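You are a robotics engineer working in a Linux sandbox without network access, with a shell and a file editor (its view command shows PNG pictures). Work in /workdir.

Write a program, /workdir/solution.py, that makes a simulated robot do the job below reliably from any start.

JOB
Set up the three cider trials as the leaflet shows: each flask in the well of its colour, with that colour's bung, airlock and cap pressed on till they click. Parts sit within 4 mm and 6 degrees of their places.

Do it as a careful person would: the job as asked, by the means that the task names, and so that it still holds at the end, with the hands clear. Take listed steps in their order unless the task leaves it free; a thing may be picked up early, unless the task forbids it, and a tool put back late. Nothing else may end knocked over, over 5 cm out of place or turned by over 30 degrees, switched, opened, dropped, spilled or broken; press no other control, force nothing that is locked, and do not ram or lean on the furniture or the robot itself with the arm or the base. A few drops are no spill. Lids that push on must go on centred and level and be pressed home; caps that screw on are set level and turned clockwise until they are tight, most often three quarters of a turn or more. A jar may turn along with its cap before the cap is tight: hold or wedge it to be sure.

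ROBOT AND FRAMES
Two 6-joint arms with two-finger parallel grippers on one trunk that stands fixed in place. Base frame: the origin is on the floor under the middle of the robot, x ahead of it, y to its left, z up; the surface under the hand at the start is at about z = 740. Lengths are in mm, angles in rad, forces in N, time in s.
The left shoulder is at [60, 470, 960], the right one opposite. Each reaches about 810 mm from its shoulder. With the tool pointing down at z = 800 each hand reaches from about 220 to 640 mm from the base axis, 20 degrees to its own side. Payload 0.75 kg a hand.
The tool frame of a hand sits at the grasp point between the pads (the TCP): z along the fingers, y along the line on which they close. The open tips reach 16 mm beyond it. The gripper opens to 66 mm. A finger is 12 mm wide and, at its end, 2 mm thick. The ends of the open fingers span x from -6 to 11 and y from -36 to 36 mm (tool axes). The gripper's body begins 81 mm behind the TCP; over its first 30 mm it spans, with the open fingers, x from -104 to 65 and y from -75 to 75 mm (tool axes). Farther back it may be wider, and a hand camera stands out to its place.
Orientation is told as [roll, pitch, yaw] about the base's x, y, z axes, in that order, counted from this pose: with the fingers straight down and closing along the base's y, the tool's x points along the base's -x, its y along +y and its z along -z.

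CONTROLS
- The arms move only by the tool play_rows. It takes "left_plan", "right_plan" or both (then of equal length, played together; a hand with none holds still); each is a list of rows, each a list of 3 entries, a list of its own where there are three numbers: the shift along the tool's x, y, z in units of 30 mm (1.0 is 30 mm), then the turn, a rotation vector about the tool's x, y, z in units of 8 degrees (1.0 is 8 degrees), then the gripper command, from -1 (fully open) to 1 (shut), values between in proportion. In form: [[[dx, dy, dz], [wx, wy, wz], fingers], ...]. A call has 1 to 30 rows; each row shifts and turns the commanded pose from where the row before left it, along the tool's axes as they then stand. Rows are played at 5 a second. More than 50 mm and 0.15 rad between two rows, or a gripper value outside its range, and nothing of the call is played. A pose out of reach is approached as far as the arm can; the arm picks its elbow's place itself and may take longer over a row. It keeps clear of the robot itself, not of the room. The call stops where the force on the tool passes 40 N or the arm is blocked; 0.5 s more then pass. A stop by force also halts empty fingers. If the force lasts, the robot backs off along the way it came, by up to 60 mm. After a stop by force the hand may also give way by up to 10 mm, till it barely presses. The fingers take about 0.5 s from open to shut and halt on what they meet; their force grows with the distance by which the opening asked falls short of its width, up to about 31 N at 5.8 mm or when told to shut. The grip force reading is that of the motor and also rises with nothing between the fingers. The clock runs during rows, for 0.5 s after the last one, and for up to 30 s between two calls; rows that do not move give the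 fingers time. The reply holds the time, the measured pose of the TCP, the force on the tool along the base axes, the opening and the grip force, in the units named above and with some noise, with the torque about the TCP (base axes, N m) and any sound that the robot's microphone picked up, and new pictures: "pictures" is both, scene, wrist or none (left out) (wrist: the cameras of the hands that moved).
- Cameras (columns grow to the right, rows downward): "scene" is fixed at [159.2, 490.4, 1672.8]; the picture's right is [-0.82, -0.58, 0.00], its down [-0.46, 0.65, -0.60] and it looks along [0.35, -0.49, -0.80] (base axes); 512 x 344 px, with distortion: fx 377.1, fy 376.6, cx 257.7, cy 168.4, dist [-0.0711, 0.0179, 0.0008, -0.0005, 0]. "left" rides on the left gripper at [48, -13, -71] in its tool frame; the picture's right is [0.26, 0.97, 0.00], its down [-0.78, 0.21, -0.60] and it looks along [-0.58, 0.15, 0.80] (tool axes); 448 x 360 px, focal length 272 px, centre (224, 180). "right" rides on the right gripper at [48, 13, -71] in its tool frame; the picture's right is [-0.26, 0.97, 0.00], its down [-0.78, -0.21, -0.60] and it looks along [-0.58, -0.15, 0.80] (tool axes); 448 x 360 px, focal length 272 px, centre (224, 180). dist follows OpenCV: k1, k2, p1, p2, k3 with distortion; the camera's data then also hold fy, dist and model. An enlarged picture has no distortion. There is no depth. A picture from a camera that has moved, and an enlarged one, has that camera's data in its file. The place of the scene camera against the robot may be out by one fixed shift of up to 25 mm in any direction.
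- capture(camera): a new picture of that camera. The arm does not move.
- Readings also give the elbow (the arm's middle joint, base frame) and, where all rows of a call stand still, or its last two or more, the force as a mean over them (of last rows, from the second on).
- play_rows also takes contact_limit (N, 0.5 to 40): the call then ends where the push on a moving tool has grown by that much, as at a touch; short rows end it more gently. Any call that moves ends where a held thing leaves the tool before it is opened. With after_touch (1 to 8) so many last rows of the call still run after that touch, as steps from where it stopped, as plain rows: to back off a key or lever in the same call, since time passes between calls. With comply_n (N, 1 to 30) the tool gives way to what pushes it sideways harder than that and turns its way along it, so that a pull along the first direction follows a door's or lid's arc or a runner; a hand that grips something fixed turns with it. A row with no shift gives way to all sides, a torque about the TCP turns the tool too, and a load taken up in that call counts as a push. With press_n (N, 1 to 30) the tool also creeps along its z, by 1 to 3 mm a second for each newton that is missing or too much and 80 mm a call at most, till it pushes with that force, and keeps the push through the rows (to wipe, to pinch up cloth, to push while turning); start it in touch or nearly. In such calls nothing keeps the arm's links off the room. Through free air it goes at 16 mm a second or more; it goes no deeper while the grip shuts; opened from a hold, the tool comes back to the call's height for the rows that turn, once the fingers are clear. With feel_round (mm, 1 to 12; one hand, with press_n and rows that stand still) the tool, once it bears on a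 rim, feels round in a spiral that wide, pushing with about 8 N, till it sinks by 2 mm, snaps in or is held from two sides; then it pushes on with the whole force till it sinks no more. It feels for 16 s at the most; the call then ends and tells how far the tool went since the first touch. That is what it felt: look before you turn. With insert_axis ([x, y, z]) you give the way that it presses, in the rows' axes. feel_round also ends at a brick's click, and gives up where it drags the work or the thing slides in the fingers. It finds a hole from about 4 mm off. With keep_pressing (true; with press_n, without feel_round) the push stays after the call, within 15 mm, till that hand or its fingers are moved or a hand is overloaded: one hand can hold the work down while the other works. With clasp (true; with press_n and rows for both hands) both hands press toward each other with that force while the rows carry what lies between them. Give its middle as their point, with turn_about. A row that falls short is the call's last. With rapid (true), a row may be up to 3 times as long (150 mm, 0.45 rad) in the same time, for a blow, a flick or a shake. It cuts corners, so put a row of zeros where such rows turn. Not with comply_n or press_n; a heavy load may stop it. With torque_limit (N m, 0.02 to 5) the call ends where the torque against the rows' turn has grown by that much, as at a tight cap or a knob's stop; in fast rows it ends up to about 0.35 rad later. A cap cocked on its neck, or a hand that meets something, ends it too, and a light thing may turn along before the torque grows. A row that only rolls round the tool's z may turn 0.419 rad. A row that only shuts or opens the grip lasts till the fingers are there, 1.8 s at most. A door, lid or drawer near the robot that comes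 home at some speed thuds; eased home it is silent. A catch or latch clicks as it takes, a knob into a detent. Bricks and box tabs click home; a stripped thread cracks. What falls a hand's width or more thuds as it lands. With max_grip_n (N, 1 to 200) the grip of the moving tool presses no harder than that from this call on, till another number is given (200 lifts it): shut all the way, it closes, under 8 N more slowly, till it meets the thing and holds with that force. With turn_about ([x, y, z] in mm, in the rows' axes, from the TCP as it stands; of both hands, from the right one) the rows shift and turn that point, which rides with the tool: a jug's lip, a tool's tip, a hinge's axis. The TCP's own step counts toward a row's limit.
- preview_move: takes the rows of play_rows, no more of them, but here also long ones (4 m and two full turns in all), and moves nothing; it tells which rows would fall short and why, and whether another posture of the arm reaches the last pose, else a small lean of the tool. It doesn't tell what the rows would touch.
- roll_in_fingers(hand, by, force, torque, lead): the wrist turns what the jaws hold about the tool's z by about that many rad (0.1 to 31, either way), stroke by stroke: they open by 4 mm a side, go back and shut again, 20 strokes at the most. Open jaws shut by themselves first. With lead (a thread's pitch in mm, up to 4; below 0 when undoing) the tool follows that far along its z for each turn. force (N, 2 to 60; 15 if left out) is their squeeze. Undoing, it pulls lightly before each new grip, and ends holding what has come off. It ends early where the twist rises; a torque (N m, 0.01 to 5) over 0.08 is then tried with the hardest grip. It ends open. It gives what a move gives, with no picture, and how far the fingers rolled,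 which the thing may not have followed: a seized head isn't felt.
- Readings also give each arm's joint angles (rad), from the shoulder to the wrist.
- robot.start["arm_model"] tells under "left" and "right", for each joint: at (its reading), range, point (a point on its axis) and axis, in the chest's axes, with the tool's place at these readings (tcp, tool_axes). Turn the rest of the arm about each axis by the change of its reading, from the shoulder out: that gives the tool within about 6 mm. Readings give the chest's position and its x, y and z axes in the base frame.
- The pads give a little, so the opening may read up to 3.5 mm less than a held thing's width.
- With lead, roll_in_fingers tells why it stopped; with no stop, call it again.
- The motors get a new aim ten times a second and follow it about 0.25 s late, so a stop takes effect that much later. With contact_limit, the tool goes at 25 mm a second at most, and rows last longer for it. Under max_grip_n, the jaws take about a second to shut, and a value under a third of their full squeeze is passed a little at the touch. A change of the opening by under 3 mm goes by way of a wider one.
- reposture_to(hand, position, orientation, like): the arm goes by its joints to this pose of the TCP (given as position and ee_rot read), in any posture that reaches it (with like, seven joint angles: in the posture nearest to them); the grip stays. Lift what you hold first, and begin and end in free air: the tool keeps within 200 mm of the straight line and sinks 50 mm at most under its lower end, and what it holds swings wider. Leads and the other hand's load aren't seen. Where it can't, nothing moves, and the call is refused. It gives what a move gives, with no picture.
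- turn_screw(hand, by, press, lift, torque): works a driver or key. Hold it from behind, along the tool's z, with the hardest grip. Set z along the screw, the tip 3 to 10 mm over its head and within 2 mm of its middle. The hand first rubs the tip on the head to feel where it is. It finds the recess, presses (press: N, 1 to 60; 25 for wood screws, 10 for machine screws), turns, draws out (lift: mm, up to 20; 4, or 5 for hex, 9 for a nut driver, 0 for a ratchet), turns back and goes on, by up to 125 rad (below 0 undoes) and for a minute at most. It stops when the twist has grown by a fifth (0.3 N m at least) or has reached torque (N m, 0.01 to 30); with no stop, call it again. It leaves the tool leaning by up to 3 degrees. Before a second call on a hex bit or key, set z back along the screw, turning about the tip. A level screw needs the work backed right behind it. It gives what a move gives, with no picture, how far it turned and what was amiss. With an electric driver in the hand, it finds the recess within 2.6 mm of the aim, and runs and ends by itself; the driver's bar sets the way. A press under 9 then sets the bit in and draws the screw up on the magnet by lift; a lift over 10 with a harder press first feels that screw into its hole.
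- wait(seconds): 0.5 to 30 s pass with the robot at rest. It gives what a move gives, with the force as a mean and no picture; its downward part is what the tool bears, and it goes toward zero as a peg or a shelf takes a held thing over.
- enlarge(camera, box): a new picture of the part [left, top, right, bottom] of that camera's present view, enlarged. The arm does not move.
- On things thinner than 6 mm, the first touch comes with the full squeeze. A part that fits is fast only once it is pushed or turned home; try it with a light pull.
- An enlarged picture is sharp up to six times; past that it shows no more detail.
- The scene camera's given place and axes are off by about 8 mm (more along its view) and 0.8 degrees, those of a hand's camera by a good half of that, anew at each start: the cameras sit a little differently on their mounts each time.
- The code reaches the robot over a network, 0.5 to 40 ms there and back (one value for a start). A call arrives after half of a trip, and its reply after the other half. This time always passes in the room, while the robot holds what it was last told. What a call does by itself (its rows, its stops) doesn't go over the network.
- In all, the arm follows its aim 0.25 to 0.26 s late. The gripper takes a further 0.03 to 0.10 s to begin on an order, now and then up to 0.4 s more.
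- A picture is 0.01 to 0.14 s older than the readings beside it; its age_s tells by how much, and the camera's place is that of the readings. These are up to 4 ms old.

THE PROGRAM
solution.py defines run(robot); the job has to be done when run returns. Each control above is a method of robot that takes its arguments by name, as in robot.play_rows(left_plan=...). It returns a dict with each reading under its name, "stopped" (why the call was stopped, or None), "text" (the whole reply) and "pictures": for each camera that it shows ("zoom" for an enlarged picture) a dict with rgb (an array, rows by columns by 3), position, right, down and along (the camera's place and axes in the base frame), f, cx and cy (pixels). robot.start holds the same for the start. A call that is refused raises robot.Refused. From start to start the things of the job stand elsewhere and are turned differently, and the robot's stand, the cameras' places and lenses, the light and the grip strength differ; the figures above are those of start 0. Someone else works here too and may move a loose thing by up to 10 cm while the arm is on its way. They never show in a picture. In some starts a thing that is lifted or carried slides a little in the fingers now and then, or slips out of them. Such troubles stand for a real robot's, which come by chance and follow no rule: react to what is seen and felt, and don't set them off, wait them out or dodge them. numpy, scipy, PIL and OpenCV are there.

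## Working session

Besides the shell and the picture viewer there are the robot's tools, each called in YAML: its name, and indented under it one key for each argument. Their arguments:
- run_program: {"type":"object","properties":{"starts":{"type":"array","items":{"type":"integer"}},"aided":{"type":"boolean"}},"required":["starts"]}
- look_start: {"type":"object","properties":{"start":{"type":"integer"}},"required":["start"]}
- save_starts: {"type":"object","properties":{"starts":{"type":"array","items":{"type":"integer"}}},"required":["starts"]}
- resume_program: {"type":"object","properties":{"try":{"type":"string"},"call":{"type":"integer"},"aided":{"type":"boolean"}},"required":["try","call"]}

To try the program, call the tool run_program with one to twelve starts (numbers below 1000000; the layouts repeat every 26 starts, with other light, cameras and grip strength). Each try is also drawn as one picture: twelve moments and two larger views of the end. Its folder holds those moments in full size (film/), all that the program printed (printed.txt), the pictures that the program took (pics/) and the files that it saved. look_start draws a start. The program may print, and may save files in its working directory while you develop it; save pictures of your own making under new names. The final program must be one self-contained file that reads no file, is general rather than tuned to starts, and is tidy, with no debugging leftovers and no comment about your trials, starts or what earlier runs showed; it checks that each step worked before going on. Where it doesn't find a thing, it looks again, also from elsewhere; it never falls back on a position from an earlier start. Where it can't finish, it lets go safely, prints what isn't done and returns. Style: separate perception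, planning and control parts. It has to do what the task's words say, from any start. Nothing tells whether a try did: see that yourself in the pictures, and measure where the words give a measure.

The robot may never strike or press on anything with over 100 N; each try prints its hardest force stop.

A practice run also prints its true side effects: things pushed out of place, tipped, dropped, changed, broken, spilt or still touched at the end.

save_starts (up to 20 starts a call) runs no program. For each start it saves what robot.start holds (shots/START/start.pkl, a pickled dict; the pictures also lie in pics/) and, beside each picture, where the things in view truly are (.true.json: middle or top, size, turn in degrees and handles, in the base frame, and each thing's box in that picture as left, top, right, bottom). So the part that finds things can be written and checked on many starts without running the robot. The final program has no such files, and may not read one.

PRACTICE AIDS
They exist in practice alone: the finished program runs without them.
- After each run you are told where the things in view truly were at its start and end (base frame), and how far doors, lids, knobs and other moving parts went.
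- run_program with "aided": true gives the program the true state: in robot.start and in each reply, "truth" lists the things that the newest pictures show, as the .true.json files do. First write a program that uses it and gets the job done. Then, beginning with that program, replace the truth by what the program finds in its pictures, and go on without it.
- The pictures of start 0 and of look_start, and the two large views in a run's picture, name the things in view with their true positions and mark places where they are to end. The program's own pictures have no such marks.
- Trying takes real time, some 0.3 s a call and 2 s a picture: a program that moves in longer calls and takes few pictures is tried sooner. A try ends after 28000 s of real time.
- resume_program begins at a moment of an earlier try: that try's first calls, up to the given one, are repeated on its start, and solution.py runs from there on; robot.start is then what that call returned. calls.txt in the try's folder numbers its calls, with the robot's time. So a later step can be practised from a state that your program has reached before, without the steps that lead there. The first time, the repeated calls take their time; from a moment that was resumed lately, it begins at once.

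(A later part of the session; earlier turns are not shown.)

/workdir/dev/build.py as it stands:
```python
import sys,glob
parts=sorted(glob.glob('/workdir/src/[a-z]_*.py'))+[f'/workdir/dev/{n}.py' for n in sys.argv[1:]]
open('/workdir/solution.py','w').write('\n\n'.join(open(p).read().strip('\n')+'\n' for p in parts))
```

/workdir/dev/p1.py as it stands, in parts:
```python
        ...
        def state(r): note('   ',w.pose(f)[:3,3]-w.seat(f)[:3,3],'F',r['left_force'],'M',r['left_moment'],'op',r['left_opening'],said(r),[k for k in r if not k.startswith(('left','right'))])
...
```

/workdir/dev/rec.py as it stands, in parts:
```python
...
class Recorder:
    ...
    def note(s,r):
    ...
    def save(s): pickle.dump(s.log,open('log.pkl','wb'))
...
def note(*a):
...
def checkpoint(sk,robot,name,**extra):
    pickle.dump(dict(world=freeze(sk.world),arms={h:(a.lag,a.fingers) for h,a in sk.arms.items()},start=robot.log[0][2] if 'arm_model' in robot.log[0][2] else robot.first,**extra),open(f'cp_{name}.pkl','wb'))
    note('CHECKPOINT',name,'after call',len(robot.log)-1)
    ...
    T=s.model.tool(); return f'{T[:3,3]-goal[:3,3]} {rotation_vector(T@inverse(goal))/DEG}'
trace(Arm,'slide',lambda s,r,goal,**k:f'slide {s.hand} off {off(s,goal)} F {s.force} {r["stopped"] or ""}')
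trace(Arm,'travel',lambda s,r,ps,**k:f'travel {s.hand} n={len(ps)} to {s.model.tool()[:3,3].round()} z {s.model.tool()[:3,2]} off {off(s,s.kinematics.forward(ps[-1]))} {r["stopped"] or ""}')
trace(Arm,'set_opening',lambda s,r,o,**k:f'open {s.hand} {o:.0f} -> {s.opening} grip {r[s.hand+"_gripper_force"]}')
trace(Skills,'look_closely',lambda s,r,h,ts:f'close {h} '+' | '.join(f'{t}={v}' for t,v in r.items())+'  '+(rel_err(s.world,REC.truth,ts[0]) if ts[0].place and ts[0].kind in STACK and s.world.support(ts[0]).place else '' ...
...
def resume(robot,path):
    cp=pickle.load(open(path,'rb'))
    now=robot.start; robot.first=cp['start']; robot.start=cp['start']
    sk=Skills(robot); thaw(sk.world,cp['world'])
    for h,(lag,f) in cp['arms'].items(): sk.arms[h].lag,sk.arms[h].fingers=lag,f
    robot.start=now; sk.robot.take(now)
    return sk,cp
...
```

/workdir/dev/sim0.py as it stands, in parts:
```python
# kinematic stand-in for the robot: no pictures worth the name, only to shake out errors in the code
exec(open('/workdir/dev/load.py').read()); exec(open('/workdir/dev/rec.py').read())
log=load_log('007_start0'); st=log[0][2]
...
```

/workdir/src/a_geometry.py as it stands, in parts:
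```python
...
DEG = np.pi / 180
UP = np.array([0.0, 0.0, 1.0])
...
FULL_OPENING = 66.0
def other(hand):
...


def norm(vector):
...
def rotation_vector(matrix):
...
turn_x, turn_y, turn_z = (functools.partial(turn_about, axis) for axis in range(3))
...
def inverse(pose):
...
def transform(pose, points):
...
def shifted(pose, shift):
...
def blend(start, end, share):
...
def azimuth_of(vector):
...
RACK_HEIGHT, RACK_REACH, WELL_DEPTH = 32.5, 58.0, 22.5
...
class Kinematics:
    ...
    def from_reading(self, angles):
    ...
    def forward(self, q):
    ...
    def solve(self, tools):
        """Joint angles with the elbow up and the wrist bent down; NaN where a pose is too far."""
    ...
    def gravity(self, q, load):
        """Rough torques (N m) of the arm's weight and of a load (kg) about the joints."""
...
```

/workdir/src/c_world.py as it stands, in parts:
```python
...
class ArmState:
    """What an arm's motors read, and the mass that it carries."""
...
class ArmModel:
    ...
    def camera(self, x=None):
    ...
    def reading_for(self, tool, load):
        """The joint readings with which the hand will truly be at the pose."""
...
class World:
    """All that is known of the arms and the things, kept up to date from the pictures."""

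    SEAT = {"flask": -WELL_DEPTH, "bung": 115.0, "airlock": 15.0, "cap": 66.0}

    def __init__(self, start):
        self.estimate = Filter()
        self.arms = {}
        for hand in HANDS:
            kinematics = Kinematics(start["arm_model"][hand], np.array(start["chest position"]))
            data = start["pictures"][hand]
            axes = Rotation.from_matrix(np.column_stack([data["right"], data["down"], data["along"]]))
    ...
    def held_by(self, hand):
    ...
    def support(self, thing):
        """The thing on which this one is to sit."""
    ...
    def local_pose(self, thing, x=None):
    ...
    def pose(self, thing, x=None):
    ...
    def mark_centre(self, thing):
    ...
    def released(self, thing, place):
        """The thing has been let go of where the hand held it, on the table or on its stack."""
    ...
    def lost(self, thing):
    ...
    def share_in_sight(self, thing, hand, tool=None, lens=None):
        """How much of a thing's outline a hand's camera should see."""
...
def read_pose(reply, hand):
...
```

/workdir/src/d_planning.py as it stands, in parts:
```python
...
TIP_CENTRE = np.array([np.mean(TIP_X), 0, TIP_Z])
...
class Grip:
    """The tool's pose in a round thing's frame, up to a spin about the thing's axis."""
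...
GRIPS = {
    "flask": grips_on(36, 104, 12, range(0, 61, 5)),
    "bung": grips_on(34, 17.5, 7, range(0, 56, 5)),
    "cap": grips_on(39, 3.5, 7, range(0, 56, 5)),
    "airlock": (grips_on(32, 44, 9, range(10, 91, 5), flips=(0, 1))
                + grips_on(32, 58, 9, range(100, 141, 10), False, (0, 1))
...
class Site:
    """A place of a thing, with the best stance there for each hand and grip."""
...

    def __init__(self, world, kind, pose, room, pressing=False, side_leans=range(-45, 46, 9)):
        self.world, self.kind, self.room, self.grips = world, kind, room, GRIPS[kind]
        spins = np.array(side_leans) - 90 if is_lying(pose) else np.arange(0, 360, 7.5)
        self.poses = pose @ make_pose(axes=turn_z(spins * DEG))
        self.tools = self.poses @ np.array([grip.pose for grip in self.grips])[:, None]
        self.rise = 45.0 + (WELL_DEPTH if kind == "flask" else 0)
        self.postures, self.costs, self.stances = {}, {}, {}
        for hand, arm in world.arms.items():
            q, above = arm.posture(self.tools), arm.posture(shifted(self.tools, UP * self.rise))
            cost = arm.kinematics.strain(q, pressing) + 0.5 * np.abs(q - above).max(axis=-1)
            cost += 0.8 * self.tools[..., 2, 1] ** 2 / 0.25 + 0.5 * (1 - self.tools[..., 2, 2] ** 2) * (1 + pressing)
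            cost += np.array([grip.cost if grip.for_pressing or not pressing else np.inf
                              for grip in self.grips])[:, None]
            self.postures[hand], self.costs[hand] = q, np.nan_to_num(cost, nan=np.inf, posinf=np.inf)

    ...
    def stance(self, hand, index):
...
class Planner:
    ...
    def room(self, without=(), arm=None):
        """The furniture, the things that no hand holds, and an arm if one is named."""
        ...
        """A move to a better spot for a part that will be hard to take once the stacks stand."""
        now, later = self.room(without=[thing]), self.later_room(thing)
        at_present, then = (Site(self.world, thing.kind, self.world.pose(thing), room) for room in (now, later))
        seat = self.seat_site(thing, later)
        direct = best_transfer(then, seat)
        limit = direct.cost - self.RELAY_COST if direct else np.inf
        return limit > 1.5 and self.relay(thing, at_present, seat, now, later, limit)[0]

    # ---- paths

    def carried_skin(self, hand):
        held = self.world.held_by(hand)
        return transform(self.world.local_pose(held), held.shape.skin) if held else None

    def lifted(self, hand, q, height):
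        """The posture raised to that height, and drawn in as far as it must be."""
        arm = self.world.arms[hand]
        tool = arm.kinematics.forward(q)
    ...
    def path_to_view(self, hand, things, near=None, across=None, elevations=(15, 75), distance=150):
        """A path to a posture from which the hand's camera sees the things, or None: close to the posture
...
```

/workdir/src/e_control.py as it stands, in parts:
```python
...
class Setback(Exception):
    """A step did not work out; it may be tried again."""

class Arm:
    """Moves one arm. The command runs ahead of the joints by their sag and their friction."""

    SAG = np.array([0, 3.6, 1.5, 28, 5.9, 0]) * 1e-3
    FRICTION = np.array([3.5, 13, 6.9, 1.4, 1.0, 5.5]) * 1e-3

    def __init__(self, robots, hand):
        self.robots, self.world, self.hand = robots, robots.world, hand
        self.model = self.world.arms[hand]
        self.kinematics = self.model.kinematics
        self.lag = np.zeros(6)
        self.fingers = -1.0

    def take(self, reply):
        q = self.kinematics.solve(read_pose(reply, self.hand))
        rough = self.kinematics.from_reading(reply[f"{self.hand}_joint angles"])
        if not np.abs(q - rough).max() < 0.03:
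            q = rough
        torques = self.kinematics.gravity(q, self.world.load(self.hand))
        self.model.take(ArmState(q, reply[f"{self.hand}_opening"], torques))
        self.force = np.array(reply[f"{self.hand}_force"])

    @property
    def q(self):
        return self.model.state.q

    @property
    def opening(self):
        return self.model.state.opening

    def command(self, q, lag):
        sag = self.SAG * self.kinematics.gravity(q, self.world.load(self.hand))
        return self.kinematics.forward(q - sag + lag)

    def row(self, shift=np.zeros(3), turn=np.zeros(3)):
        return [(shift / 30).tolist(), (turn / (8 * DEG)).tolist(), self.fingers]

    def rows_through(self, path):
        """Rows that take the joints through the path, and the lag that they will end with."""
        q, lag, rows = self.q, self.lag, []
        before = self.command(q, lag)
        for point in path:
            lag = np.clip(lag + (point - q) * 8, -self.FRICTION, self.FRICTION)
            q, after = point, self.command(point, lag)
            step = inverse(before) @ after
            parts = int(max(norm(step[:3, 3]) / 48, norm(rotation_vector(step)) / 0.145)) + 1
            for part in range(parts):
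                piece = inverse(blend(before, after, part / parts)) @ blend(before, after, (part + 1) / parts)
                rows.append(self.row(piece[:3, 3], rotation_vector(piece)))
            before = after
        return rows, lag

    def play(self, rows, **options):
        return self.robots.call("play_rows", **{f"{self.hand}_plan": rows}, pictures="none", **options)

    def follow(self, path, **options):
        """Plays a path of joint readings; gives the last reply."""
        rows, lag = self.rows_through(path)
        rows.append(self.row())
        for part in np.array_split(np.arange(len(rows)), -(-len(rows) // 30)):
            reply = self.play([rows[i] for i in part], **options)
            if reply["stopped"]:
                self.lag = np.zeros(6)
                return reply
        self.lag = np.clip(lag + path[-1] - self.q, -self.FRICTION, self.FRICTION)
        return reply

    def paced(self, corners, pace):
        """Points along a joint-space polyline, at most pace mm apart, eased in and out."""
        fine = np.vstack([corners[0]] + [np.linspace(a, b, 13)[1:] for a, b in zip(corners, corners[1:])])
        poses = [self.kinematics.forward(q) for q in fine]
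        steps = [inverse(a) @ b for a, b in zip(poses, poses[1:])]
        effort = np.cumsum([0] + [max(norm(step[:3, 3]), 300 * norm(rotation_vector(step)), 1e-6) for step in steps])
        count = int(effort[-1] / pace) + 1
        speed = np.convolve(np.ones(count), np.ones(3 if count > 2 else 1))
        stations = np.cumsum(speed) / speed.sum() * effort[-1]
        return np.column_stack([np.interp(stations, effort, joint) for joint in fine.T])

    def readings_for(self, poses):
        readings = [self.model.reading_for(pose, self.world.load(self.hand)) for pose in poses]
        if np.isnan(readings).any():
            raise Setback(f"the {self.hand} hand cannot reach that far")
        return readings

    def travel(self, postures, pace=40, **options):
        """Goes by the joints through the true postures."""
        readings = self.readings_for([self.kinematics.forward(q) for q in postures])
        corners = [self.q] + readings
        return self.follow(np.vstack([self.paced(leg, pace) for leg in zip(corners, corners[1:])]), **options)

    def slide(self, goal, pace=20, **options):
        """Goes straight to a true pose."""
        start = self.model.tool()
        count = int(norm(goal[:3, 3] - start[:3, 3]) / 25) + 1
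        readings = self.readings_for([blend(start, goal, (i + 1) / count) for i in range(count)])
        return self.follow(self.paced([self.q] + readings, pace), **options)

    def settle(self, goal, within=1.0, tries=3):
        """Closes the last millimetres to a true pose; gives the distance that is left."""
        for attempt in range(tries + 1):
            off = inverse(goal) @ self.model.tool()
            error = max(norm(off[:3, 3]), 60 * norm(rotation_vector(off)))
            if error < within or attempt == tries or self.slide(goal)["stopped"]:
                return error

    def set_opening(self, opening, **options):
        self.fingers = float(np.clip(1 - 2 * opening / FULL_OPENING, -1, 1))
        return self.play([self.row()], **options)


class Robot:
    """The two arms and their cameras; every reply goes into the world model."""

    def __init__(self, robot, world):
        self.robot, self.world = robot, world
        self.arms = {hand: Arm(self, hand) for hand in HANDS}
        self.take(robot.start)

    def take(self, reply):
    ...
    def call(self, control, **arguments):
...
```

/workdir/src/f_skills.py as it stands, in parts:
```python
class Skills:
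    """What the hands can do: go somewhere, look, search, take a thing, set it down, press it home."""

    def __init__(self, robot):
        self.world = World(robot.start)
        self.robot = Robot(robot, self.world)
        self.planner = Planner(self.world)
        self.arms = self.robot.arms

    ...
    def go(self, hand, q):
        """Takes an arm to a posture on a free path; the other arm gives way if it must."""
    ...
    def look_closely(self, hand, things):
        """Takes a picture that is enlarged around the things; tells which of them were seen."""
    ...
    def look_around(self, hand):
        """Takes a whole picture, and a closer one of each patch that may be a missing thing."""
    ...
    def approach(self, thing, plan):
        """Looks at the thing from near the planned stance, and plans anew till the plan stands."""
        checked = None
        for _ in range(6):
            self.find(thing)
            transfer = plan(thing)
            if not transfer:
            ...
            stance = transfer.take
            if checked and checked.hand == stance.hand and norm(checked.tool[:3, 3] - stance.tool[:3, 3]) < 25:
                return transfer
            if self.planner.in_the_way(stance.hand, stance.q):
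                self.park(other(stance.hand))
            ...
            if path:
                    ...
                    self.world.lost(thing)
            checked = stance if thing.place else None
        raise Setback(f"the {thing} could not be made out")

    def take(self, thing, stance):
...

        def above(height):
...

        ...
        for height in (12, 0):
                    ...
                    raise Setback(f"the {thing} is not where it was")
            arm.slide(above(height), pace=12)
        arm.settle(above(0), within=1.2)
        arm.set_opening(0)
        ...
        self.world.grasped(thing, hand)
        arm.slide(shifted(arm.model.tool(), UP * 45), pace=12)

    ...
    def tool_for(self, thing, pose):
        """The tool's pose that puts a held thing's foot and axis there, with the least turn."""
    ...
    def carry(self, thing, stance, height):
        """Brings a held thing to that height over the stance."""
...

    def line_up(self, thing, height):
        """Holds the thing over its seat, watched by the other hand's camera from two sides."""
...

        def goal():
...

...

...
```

```bash
cd /workdir && python - <<'EOF'
import re
p='src/e_control.py'; s=open(p).read()
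a=s.index('class Arm:'); b=s.index('class Robot:')
s=s[:a]+'''class Arm:
    """Moves one arm. The command runs ahead of the joints by their sag and their friction."""

    OWN_SAG = np.array([0, 3.6, 1.5, 28, 5.9, 0]) * 1e-3
    LOAD_SAG = np.array([0, 4.5, 7.0, 60, 20, 0]) * 1e-3
    FRICTION = np.array([4.0, 12.5, 6.0, 1.5, 3.0, 5.5]) * 1e-3

    def __init__(self, robot, hand):
        self.robot, self.world, self.hand = robot, robot.world, hand
        self.model = self.world.arms[hand]
        self.kinematics = self.model.kinematics
        self.lag, self.borne, self.fingers = np.zeros(6), 0.0, -1.0

    @property
    def q(self):
        return self.model.state.q

    @property
    def opening(self):
        return self.model.state.opening

    def take(self, reply):
        q = self.kinematics.solve(read_pose(reply, self.hand))
        rough = self.kinematics.from_reading(reply[f"{self.hand}_joint angles"])
        if not np.abs(q - rough).max() < 0.03:
            q = rough
        if self.model.state:
            self.lag = np.clip(self.lag + self.q - q, -self.FRICTION, self.FRICTION)
        self.force = np.array(reply[f"{self.hand}_force"])
        self.model.take(ArmState(q, reply[f"{self.hand}_opening"], self.kinematics.gravity(q, self.borne)))

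    def command(self, q, lag, load):
        own = self.kinematics.gravity(q, 0.0)
        sag = self.OWN_SAG * own + self.LOAD_SAG * (self.kinematics.gravity(q, load) - own)
        return self.kinematics.forward(q - sag + lag)

    def row(self, shift=np.zeros(3), turn=np.zeros(3)):
        return [(shift / 30).tolist(), (turn / (8 * DEG)).tolist(), self.fingers]

    def rows_through(self, path, load):
        """Rows that take the joints through the path, and the lag that they will end with."""
        q, lag, rows = self.q, self.lag, []
        before = self.command(q, lag, self.borne)
        for point in path:
            lag = np.clip(lag + (point - q) * 6, -self.FRICTION, self.FRICTION)
            q, after = point, self.command(point, lag, load)
            step = inverse(before) @ after
            parts = int(max(norm(step[:3, 3]) / 48, norm(rotation_vector(step)) / 0.145)) + 1
            for part in range(parts):
                piece = inverse(blend(before, after, part / parts)) @ blend(before, after, (part + 1) / parts)
                rows.append(self.row(piece[:3, 3], rotation_vector(piece)))
            before = after
        return rows, lag

    def play(self, rows):
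        """Plays rows; tells whether a click was heard."""
        reply = self.robot.call("play_rows", **{f"{self.hand}_plan": rows}, pictures="none")
        held = self.world.held_by(self.hand)
        if held and self.opening < 5:
            self.world.lost(held)
            raise Setback(f"the {held} slipped out of the fingers")
        if reply["stopped"]:
            self.lag = np.zeros(6)
            raise Setback(f"the {self.hand} hand was stopped: {reply['stopped']}")
        return any(word in str(reply.get("heard")) for word in ("snap", "click"))

    def follow(self, path, push=0.0):
        """Plays a path of joint readings while bearing down with the push; tells whether it clicked."""
        load = self.world.load(self.hand) - push / 9.81
        rows, lag = self.rows_through(path, load)
        rows.append(self.row())
        self.borne, clicked = load, False
        for part in np.array_split(np.arange(len(rows)), -(-len(rows) // 30)):
            clicked |= self.play([rows[i] for i in part])
        self.lag = np.clip(lag + path[-1] - self.q, -self.FRICTION, self.FRICTION)
        return clicked

    def paced(self, corners, pace):
        """Points along a joint-space polyline, at most pace mm apart, eased in and out."""
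        fine = np.vstack([corners[0]] + [np.linspace(a, b, 13)[1:] for a, b in zip(corners, corners[1:])])
        poses = [self.kinematics.forward(q) for q in fine]
        steps = [inverse(a) @ b for a, b in zip(poses, poses[1:])]
        effort = np.cumsum([0] + [max(norm(step[:3, 3]), 300 * norm(rotation_vector(step)), 1e-6) for step in steps])
        count = int(effort[-1] / pace) + 1
        speed = np.convolve(np.ones(count), np.ones(3 if count > 2 else 1))
        stations = np.cumsum(speed) / speed.sum() * effort[-1]
        return np.column_stack([np.interp(stations, effort, joint) for joint in fine.T])

    def readings_for(self, poses):
        readings = [self.model.reading_for(pose, self.world.load(self.hand)) for pose in poses]
        if np.isnan(readings).any():
            raise Setback(f"the {self.hand} hand cannot reach that far")
        return readings

    def travel(self, postures):
        """Goes by the joints through the true postures."""
        corners = [self.q] + self.readings_for([self.kinematics.forward(q) for q in postures])
        pace = 30 if self.world.held_by(self.hand) else 45
        self.follow(np.vstack([self.paced(leg, pace) for leg in zip(corners, corners[1:])]))

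    def slide(self, goal, pace=12, push=0.0):
        """Goes straight to a true pose; tells whether something clicked."""
        start = self.model.tool()
        count = int(norm(goal[:3, 3] - start[:3, 3]) / 25) + 1
        readings = self.readings_for([blend(start, goal, (i + 1) / count) for i in range(count)])
        return self.follow(self.paced([self.q] + readings, pace), push)

    def settle(self, goal, point, across, height, tries=5):
        """Closes the last millimetres till a point of the tool is that near its place at the goal."""
        for _ in range(tries):
            tool = self.model.tool()
            off = transform(tool, point) - transform(goal, point)
            if norm(off[:2]) < across and abs(off[2]) < height and norm(rotation_vector(tool @ inverse(goal))) < DEG:
                return True
            self.slide(shifted(goal, UP * np.clip(off[2], -height / 2, height / 2)))
        return False

    def set_opening(self, opening):
        self.fingers = float(np.clip(1 - 2 * opening / FULL_OPENING, -1, 1))
        self.play([self.row()])


'''+s[b:]
open(p,'w').write(s)

p='src/d_planning.py'; s=open(p).read()
s=s.replace('''pressing=False, side_leans=range(-45, 46, 9)):
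        self.world, self.kind, self.room, self.grips = world, kind, room, GRIPS[kind]''','''pressing=False, side_leans=range(-45, 46, 9), grips=None):
        self.world, self.kind, self.room, self.grips = world, kind, room, grips or GRIPS[kind]''')
s=s.replace('''    # ---- paths
''','''    def stance_with(self, thing, pose, pressing):
        """The best stance at the pose for a thing as it is held, or None."""
        hand = thing.place
        grip = Grip(inverse(self.world.local_pose(thing)), self.world.arms[hand].state.opening + 2, 0.0, True)
        return Site(self.world, thing.kind, pose, self.room(), pressing, grips=[grip]).stance(hand, 0)

    # ---- paths
''')
open(p,'w').write(s)

p='src/c_world.py'; s=open(p).read()
s=s.replace('"bung": 115.0','"bung": 116.0')
open(p,'w').write(s)

p='src/f_skills.py'; s=open(p).read()
s=s.replace('''        held = self.world.held_by(hand)
        stopped = self.arms[hand].travel(path, pace=30 if held else 45)["stopped"]
        if stopped:
            raise Setback(f"the {hand} hand was stopped: {stopped}")
''','''        self.arms[hand].travel(path)
''')
s=s.replace('''            if checked and checked.hand == stance.hand and norm(checked.tool[:3, 3] - stance.tool[:3, 3]) < 25:
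                return transfer
''','''            if checked == stance.hand:
                return transfer
''').replace("checked = stance if thing.place else None","checked = stance.hand if thing.place else None")
s=s.replace('''            arm.slide(above(height), pace=12)
        arm.settle(above(0), within=1.2)''','''            arm.slide(above(height))
        arm.settle(above(0), TIP_CENTRE, across=1.5, height=1.5)''').replace("UP * 45), pace=12)","UP * 45))")
a=s.index('    def line_up(')
s=s[:a]+'''    def over_seat(self, thing, height):
        seat = self.world.seat(thing)
        return self.tool_for(thing, shifted(seat, seat[:3, 2] * height))

    def off_seat(self, thing):
        return self.world.pose(thing)[:3, 3] - self.world.seat(thing)[:3, 3]

    def watch(self, thing, sides):
        """Looks at a held thing and its support with the other hand's camera, from one side or two."""
        watcher, pair, across = other(thing.place), [thing, self.world.support(thing)], None
        for _ in range(sides):
            path = self.planner.path_to_view(watcher, pair, across=across, elevations=(10, 40), distance=250)
            if path is None:
                break
            self.travel(watcher, path)
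            self.look_around(watcher)
            self.look_closely(watcher, pair)
            across = turn_z(azimuth_of(self.world.mark_centre(thing) - self.arms[watcher].model.camera()[:3, 3]))[:, 0]

    def line_up(self, thing):
        """Brings a held thing's foot just over the mouth into which it is to go."""
        arm, mouth = self.arms[thing.place], MOUTH[thing.kind]
        if self.world.share_in_sight(thing, arm.hand) > 0.3:
            self.look_closely(arm.hand, [thing])
        arm.slide(self.over_seat(thing, mouth + 14))
        self.watch(thing, 2)
        arm.slide(self.over_seat(thing, mouth + 8))
        self.look_closely(other(arm.hand), [thing, self.world.support(thing)])
        arm.settle(self.over_seat(thing, mouth + 4), self.world.local_pose(thing)[:3, 3], across=0.7, height=2.0)

    def lower(self, thing):
        """Lowers a lined-up thing into its seat, without force; tells whether it clicked."""
        arm, mouth, clicked = self.arms[thing.place], MOUTH[thing.kind], False
        for height in np.linspace(mouth - 4, 0, 3):
            for _ in range(2):
                if not clicked and self.off_seat(thing)[2] > height + 2.5:
                    clicked = arm.slide(self.over_seat(thing, height), pace=6)
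        return clicked

    def let_go(self, thing, stance, place):
        arm = self.arms[stance.hand]
        self.world.released(thing, place)
        arm.set_opening(stance.opening)
        arm.slide(shifted(arm.model.tool(), UP * 45))
        arm.set_opening(FULL_OPENING)
'''
s=s.replace('class Skills:','MOUTH = {"flask": WELL_DEPTH, "bung": 14.0, "airlock": 14.0, "cap": 10.0}\n\n\nclass Skills:')
open(p,'w').write(s)

p='dev/rec.py'; s=open(p).read()
s=s.replace('''F {s.force} {r["stopped"] or ""}')''','''F {s.force} {k or ""} {"CLICK" if r else ""}')''').replace('''{off(s,s.kinematics.forward(ps[-1]))} {r["stopped"] or ""}')''','''{off(s,s.kinematics.forward(ps[-1]))}')''').replace(''' grip {r[s.hand+"_gripper_force"]}''','')
s=s.replace("(a.lag,a.fingers)","(a.lag,a.fingers,a.borne)").replace("for h,(lag,f) in cp['arms'].items(): sk.arms[h].lag,sk.arms[h].fingers=lag,f","for h,(lag,f,*b) in cp['arms'].items(): sk.arms[h].lag,sk.arms[h].fingers,sk.arms[h].borne=lag,f,(b or [0.0])[0]")
s=s.replace("""start=robot.log[0][2] if 'arm_model' in robot.log[0][2] else robot.first""","""start=vars(robot).get('first') or robot.log[0][2]""")
open(p,'w').write(s)
EOF
cat > dev/p3.py <<'EOF'
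def push_home(sk,f):
    arm=sk.arms[f.place]; w=sk.world
    c=sk.lower(f); note('lowered',sk.off_seat(f),c)
    sk.look_closely(other(arm.hand),[f,w.support(f)])
    for push in (3,6,9,12,15,18,21):
        if c: break
        c=arm.slide(sk.over_seat(f,sk.off_seat(f)[2]-0.5),push=push); note('   push',push,sk.off_seat(f),arm.force,c)
    arm.slide(arm.model.tool())
    sk.look_closely(other(arm.hand),[f,w.support(f)])
    return c
def run(robot):
    global REC
    REC=robot=Recorder(robot)
    try:
        sk,cp=resume(robot,'/workdir/runs/009_start14/cp_bung.pkl'); w=sk.world
        f=w.things['bung','green']; st=sk.planner.stance_with(f,w.seat(f),True)
        push_home(sk,f); sk.let_go(f,st,'stack'); sk.look_closely('right',[f,w.support(f)])
        for kind in ('airlock','cap'):
            f=w.things[kind,'green']; tr=sk.approach(f,sk.planner.next_transfer); note(tr.final,tr.take.cost,tr.bring.cost)
            while not tr.final:
                sk.take(f,tr.take); sk.carry(f,tr.bring,40); sk.arms[f.place].slide(sk.tool_for(f,tr.bring.pose)); sk.let_go(f,tr.bring,'table')
                tr=sk.approach(f,sk.planner.next_transfer); note(tr.final,tr.take.cost,tr.bring.cost)
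            sk.take(f,tr.take); sk.carry(f,tr.bring,45); sk.line_up(f); checkpoint(sk,robot,kind); h=f.place
            push_home(sk,f); sk.let_go(f,tr.bring,'stack'); sk.look_closely(other(h),[f,w.support(f)])
    finally: robot.save()
EOF
python dev/build.py rec p3
```

```text
(no output)
```

resume_program:
  try: "009_start14"
  call: 100
  aided: true

```text
start 14: the program ran to its end; ended at 305 s after 105 calls; force stops 0; side effects: none; picture: runs/012_start14/film.png
truly, at the start (base frame, mm): sweet cider flask middle [370.0, -194.0, 805.0], turned -63.0 degrees; sharp cider flask middle [608.0, -291.0, 805.0], turned 54.0 degrees; bitter cider flask middle [446.0, -402.0, 805.0], turned -115.0 degrees; red bung middle [399.0, 273.0, 754.0], turned 152.0 degrees; red airlock middle [438.0, 192.0, 756.0], turned 174.0 degrees; red cap middle [380.0, 343.0, 748.0], turned -33.0 degrees; green bung middle [617.0, 147.0, 754.0], turned 18.0 degrees; green airlock middle [684.0, 305.0, 756.0], turned 170.0 degrees; green cap middle [316.0, -26.0, 748.0], turned 13.0 degrees; blue bung middle [279.0, 275.0, 754.0], turned 22.0 degrees; blue airlock middle [484.0, 331.0, 756.0], turned -179.0 degrees; blue cap middle [386.0, -46.0, 748.0], turned 87.0 degrees; airlock stand middle [595.0, 285.0, 750.0], turned -90.0 degrees
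truly, at the end (base frame, mm): sweet cider flask middle [370.0, -194.0, 805.0], turned -63.0 degrees; sharp cider flask middle [496.0, 1.0, 815.0], turned 84.0 degrees; bitter cider flask middle [446.0, -402.0, 805.0], turned -115.0 degrees; red bung middle [399.0, 273.0, 754.0], turned 152.0 degrees; red airlock middle [438.0, 192.0, 756.0], turned 174.0 degrees; red cap middle [380.0, 343.0, 748.0], turned -33.0 degrees; green airlock middle [496.0, 1.0, 919.0], turned 60.0 degrees; green cap middle [496.0, 1.0, 955.0], turned -1.0 degrees; blue bung middle [279.0, 275.0, 754.0], turned 22.0 degrees; blue airlock middle [484.0, 331.0, 756.0], turned -179.0 degrees; blue cap middle [386.0, -46.0, 748.0], turned 87.0 degrees; cider trial leaflet middle [802.0, -2.0, 873.0], turned -91.0 degrees; airlock stand middle [595.0, 285.0, 750.0], turned -90.0 degrees
```

```bash
cd /workdir; cat runs/012_start14/notes.txt | cut -c1-230
```

```text
[1] slide left off [1.33 0.51 2.37] [-0.02 -0.46 -0.09] F [ 0.9 -0.5  1.7] {'pace': 6} 
[2] slide left off [0.56 0.32 1.34] [-0.06 -0.49  0.07] F [ 1.6 -1.6  1.5] {'pace': 6} 
[3] slide left off [ 0.01 -0.13  0.59] [-0.51  0.21  0.15] F [-1.9  2.2  2.9] {'pace': 6} 
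lowered [-0.11 -0.43  0.6 ] False
[4] close right green bung=None | green flask=True  green bung: est-true [ 2.28 -4.   -1.31] tilt est 0.5 true 1 over seat [-0.09 -0.44  0.6 ] true rel [ 0. -1. 67.] est rel [ 0.15 -0.53 66.1 ]
[5] slide left off [ 0.11 -0.03 -0.54] [ 0.03 -0.1  -0.11] F [-0.7  1.7  5.1] {'push': 3} CLICK
   push 3 [ 0.17 -0.01 -0.43] [-0.7  1.7  5.1] True
[6] slide left off [-0.08 -0.03 -0.2 ] [-0.07  0.06  0.21] F [-2.6  4.   2.2]  
[7] close right green bung=None | green flask=True  green bung: est-true [ 2.37 -4.75 -1.53] tilt est 0.2 true 0 over seat [ 0.06 -0.09 -0.62] true rel [ 0.  0. 66.] est rel [ 0.22 -0.28 64.88]
[8] open left 66 -> 66.2
[9] slide left off [-1.3   0.85 -6.2 ] [ 0.69  0.18 -0.31] F [-0.6  0.1 -2.8]  
[10] open left 66 -> 66.2
[11] close right green bung=True | green flask=True  green bung: est-true [ 3.14 -4.79 -1.52] tilt est 0.1 true 0 over seat [ 0.87 -0.16 -0.6 ] true rel [ 0.  0. 66.] est rel [ 0.95 -0.32 64.9 ]
[12] travel left n=2 to [710. 271. 804.] z [ 0.44 -0.25 -0.86] off [ 1.83 -1.15  5.37] [-0.24 -0.19 -0.04]
[13] around left ga+
[14] close left green airlock=True  green airlock: est-true [ 3.59 -6.09  0.51] tilt est 89.6 true 90 over seat [ 181.29  265.49 -123.78] true rel [ 188.  304. -125.] est rel [ 188.34  302.83 -122.99]
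False 2.4880966915391767 1.5925183485165504
[15] open left 30 -> 30.0
[16] travel left n=1 to [682. 289. 806.] z [ 0.45 -0.08 -0.89] off [1.35 0.89 0.39] [-0.14 -0.11  0.36]
[18] slide left off [ 0.66 -0.19  3.03] [ 0.02 -0.39 -0.22] F [0.9 0.1 1.5]  
[20] slide left off [-1.59 -0.75 -2.46] [-0.24  0.3   0.18] F [-4.8  1.4  1.5]  
[21] slide left off [-0.09 -0.57 -0.52] [ 0.14  0.09 -0.34] F [-5.8  1.5  1. ]  
[22] open left 0 -> 14.1
[23] slide left off [-0.53  0.26 -4.01] [ 0.12  0.15 -0.16] F [ 0.4  0.  -2.3]  
[24] travel right n=1 to [ 323. -497. 1062.] z [ 0.   -0.01 -1.  ] off [-6.55  3.29  2.13] [-0.37 -0.15 -0.22]
[26] travel left n=2 to [323. 199. 807.] z [ 0.01 -0.   -1.  ] off [ 3.28 -0.7   0.95] [-0.27 -0.47  0.14]
[27] slide left off [ 0.19 -0.38 -0.67] [-0.3  -0.23 -0.12] F [-0.5  0.5  8. ]  
[28] open left 66 -> 66.1
[29] slide left off [-1.77  0.29 -1.55] [ 0.2   0.34 -0.25] F [-0.1  0.6 -2.6]  
[30] open left 66 -> 66.1
[31] travel left n=2 to [318. 205. 807.] z [-0.    0.86 -0.51] off [-0.24 -0.62  1.58] [-0.46  0.02  0.03]
[32] around left rb+ bb+ ga+ rc+
[33] close left green airlock=True  green airlock: est-true [ 3.66 -3.02 -0.06] tilt est 90.0 true 90 over seat [-177.72  226.72 -124.11] true rel [-178.  187. -125.] est rel [-177.58  188.72 -123.58]
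True 0.5097585415024057 0.7891084351731827
[34] open left 66 -> 66.1
[35] travel left n=1 to [322. 162. 796.] z [-0.    0.71 -0.7 ] off [-0.14 -0.37 -0.83] [ 0.3  -0.05  0.09]
[37] slide left off [ 1.2  -1.45  1.11] [-0.4  -0.49 -0.09] F [-1.7  2.9  1.8]  
[39] slide left off [ 0.46 -1.49 -0.81] [-0.39 -0.35  0.02] F [-1.5  2.4  1.2]  
[40] slide left off [-0.85  0.49 -1.92] [0.35 0.15 0.03] F [-2.4  3.3  1.1]  
[41] slide left off [ 0.26 -0.04 -1.8 ] [ 0.01  0.22 -0.17] F [ 0.1 -3.4 -2. ]  
[42] slide left off [ 0.59 -1.15  0.4 ] [-0.28 -0.24 -0.09] F [ 2.3 -3.9 -2.9]  
[43] open left 0 -> 30.6
[44] slide left off [-0.32  0.35  1.27] [-0.18 -0.16  0.01] F [ 1.6 -4.4 -2.7]  
[45] travel left n=2 to [499.  -3. 985.] z [ 0.44 -0.54 -0.71] off [ 0.31  0.2  -0.85] [ 0.44  0.44 -0.18]
[46] close left green airlock=True  green airlock: est-true [ 1.48 -4.66 -1.46] tilt est 1.0 true 1 over seat [ 0.06  0.68 43.53] true rel [ 2.  0. 82.] est rel [ 0.24  0.08 82.02]
[47] slide left off [ 0.53 -0.46  1.45] [-0.37 -0.32  0.33] F [ 0.5 -2.4  0.4]  
[48] travel right n=1 to [ 395. -144.  938.] z [ 0.25  0.43 -0.87] off [-1.33 -1.99 -0.04] [-0.25  0.18  0.27]
[49] around right gw+ rw+ bw+ gf+ gb+ ga+ bc+ ws+
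[50] close right green airlock=True | green bung=True  green airlock: est-true [ 2.14 -4.1  -0.5 ] tilt est 0.1 true 0 over seat [ 1.52  0.47 26.38] true rel [ 2.  0. 64.] est rel [ 1.42  0.46 64.88]
[51] travel right n=2 to [332.  17. 954.] z [ 0.72  0.01 -0.69] off [ 0.36 -0.67  5.67] [ 0.21 -0.98  0.4 ]
[52] around right bw- gf+ gb+ ga+ ws+
[53] close right green airlock=True | green bung=True  green airlock: est-true [ 2.69 -4.36 -1.28] tilt est 0.2 true 0 over seat [ 2.02  1.29 24.59] true rel [ 2.  1. 63.] est rel [ 1.9   1.25 63.09]
[54] slide left off [ 1.39  2.06 -1.74] [-0.22  0.01  0.3 ] F [-0.1 -0.4  0.9]  
[55] close right green airlock=True | green bung=True  green airlock: est-true [ 3.04 -4.09 -0.35] tilt est 0.2 true 0 over seat [ 1.36  1.57 20.5 ] true rel [ 1.  1. 58.] est rel [ 1.24  1.54 59.  ]
[56] slide left off [-1.31  0.64 -3.21] [0.4  0.36 0.03] F [-1.8  2.2  0.8]  
[57] slide left off [-0.01  0.38 -1.9 ] [ 0.37  0.02 -0.06] F [-0.5  1.7  0.9]  
[58] slide left off [-0.45 -0.95 -1.15] [-0.2   0.1  -0.15] F [ 1.1 -2.6 -0.3]  
[59] slide left off [ 0.08 -0.21 -1.51] [ 0.21 -0.05 -0.09] F [ 1.8 -0.8 -1.6]  
[60] slide left off [-0.03  0.3  -0.61] [ 0.12 -0.12  0.02] F [ 3.9 -4.  -0.8]  
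CHECKPOINT airlock after call 60
[61] slide left off [-0.67  0.23  1.19] [ 0.07 -0.07 -0.16] F [ 0.4 -0.4  1.1] {'pace': 6} 
[62] slide left off [-0.21  0.28 -1.12] [ 0.03 -0.11  0.15] F [ 0.8 -2.   1.8] {'pace': 6} 
[63] slide left off [-0.03  0.14  1.4 ] [-0.22 -0.06 -0.17] F [-1.3  0.6  3. ] {'pace': 6} 
lowered [ 0.03 -0.1   1.41] False
[64] close right green airlock=None | green bung=True  green airlock: est-true [ 2.75 -4.74 -0.43] tilt est 0.2 true 0 over seat [ 0.03 -0.11  1.42] true rel [ 0.  0. 39.] est rel [-0.07 -0.12 39.92]
[65] slide left off [-0.02 -0.28  0.03] [ 0.07 -0.11 -0.26] F [-0.5  0.8  4.2] {'push': 3} CLICK
   push 3 [ 0.1  -0.22  0.95] [-0.5  0.8  4.2] True
[66] slide left off [-0.3   0.1  -0.49] [ 0.03  0.03 -0.  ] F [-2.4  2.   2.2]  
[67] close right green airlock=None | green bung=True  green airlock: est-true [ 2.49 -4.9  -0.39] tilt est 0.4 true 0 over seat [-0.24 -0.08  0.46] true rel [ 0.  0. 38.] est rel [-0.36 -0.3  38.96]
[68] open left 66 -> 66.1
[69] slide left off [-1.08  0.77 -8.32] [ 0.69  0.5  -0.14] F [-0.2  0.3 -2.3]  
[70] open left 66 -> 66.1
[71] close right green airlock=None | green bung=True  green airlock: est-true [ 2.49 -4.9  -0.39] tilt est 0.4 true 0 over seat [-0.25 -0.08  0.46] true rel [ 0.  0. 38.] est rel [-0.36 -0.3  38.96]
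[72] travel right n=3 to [ 325. -498. 1056.] z [ 0.  0. -1.] off [-4.73  1.88 -4.19] [ 0.2  -0.12  0.22]
[73] travel left n=3 to [315. -29. 812.] z [ 0.23 -0.14 -0.96] off [ 3.61 -2.6   5.57] [-0.56 -0.25  0.16]
[74] around left bw- gf+ gc+ bc+
[75] close left green cap=True  green cap: est-true [ 2.   -2.39 -0.14] tilt est 0.0 true 0 over seat [-180.39  -24.39 -206.93] true rel [-180.  -27. -171.] est rel [-180.46  -24.54 -170.93]
True 0.45889122591158205 0.4680420780030963
[76] open left 66 -> 66.1
[77] travel left n=1 to [317. -27. 797.] z [ 0.4  -0.3  -0.87] off [-0.52  0.89 -4.  ] [0.31 0.08 0.26]
[79] slide left off [-1.39  2.6  -1.53] [ 0.35 -0.11 -0.27] F [-1.8  2.4  1.8]  
[81] slide left off [ 0.23 -1.58  1.25] [-0.31 -0.28  0.25] F [-1.1  2.2  2.2]  
[82] slide left off [ 0.32 -1.12 -0.08] [-0.3   0.04  0.14] F [ 0.6 -3.1 -1.4]  
[83] open left 0 -> 37.5
[84] slide left off [-0.61  1.67 -2.87] [ 0.65  0.37 -0.  ] F [-0.4 -1.5 -2.8]  
[85] travel left n=2 to [ 498.   -3. 1017.] z [ 0.33 -0.38 -0.86] off [-0.39  0.74  4.81] [-0.26 -0.4   0.3 ]
[86] close left green cap=True  green cap: est-true [ 3.42 -6.38 -1.03] tilt est 0.3 true 0 over seat [ 0.11  0.57 50.14] true rel [-1.  2. 87.] est rel [-0.    0.41 86.14]
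[87] slide left off [ 0.02  0.43 -5.53] [ 0.25  0.12 -0.34] F [ 5.3 -6.4  1.4]  
[88] slide left off [-0.47  1.1  -1.95] [ 0.38  0.21 -0.1 ] F [ 3.8 -4.5  0.7]  
[89] close right green cap=None | green airlock=None  green cap: est-true [ 2.77 -5.9  -2.12] tilt est 0.7 true 1 over seat [-0.6   1.13 16.05] true rel [-1.  2. 54.] est rel [-0.66  0.89 52.05]
[90] slide left off [-0.53  0.54 -4.01] [ 0.09  0.12 -0.06] F [ 4.9 -6.2  1.5]  
[91] slide left off [-0.45  0.81 -1.44] [ 0.34  0.17 -0.08] F [-0.6  1.  -0.9]  
[92] slide left off [0.05 0.22 0.7 ] [ 0.06 -0.03 -0.08] F [-1.8  2.  -1.5]  
CHECKPOINT cap after call 92
[93] slide left off [ 0.57 -0.47  3.02] [-0.14 -0.24  0.07] F [ 3.8 -3.2  0.3] {'pace': 6} 
[94] slide left off [ 0.19 -0.64  0.14] [-0.17 -0.21 -0.24] F [ 3.9 -4.   1.3] {'pace': 6} 
[95] slide left off [-0.34  0.27 -2.05] [-0.26  0.28  0.12] F [ 3.1 -3.3  1.5] {'pace': 6} 
lowered [-0.45  0.16  0.94] False
[96] close right green cap=None | green airlock=None  green cap: est-true [ 2.92 -5.79 -1.23] tilt est 0.1 true 0 over seat [-0.45  0.16  0.94] true rel [ 0.  1. 37.] est rel [-0.51  0.   36.94]
[97] slide left off [ 0.02  0.75 -0.49] [ 0.03 -0.01 -0.01] F [ 1.1 -0.6  5.8] {'push': 3} 
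   push 3 [ 0.02  0.76 -0.04] [ 1.1 -0.6  5.8] False
[98] slide left off [-0.01  0.62  0.82] [0.18 0.16 0.07] F [-0.5  1.4  8.1] {'push': 6} 
   push 6 [-0.07  0.69  0.28] [-0.5  1.4  8.1] False
[99] slide left off [ 1.   -0.32  0.02] [-0.28 -0.19  0.09] F [ 5.3 -4.8 14.5] {'push': 9} CLICK
   push 9 [ 1.07 -0.42 -0.2 ] [ 5.3 -4.8 14.5] True
[100] slide left off [-0.77  0.37 -1.33] [0.34 0.17 0.1 ] F [-4.  4. -1.]  
[101] close right green cap=None | green airlock=None  green cap: est-true [ 3.57 -5.92 -1.71] tilt est 0.4 true 0 over seat [ 0.24  0.07 -1.53] true rel [ 0.  1. 35.] est rel [ 0.15 -0.13 34.46]
[102] open left 66 -> 66.0
[103] slide left off [-0.73  0.16 -4.15] [ 0.66  0.36 -0.24] F [-3.5  4.1 -0.9]  
[104] open left 66 -> 66.0
[105] close right green cap=None | green airlock=None  green cap: est-true [ 2.57 -4.92 -1.71] tilt est 0.4 true 0 over seat [ 0.24  0.07 -1.53] true rel [ 0.  0. 36.] est rel [ 0.15 -0.13 34.46]
```

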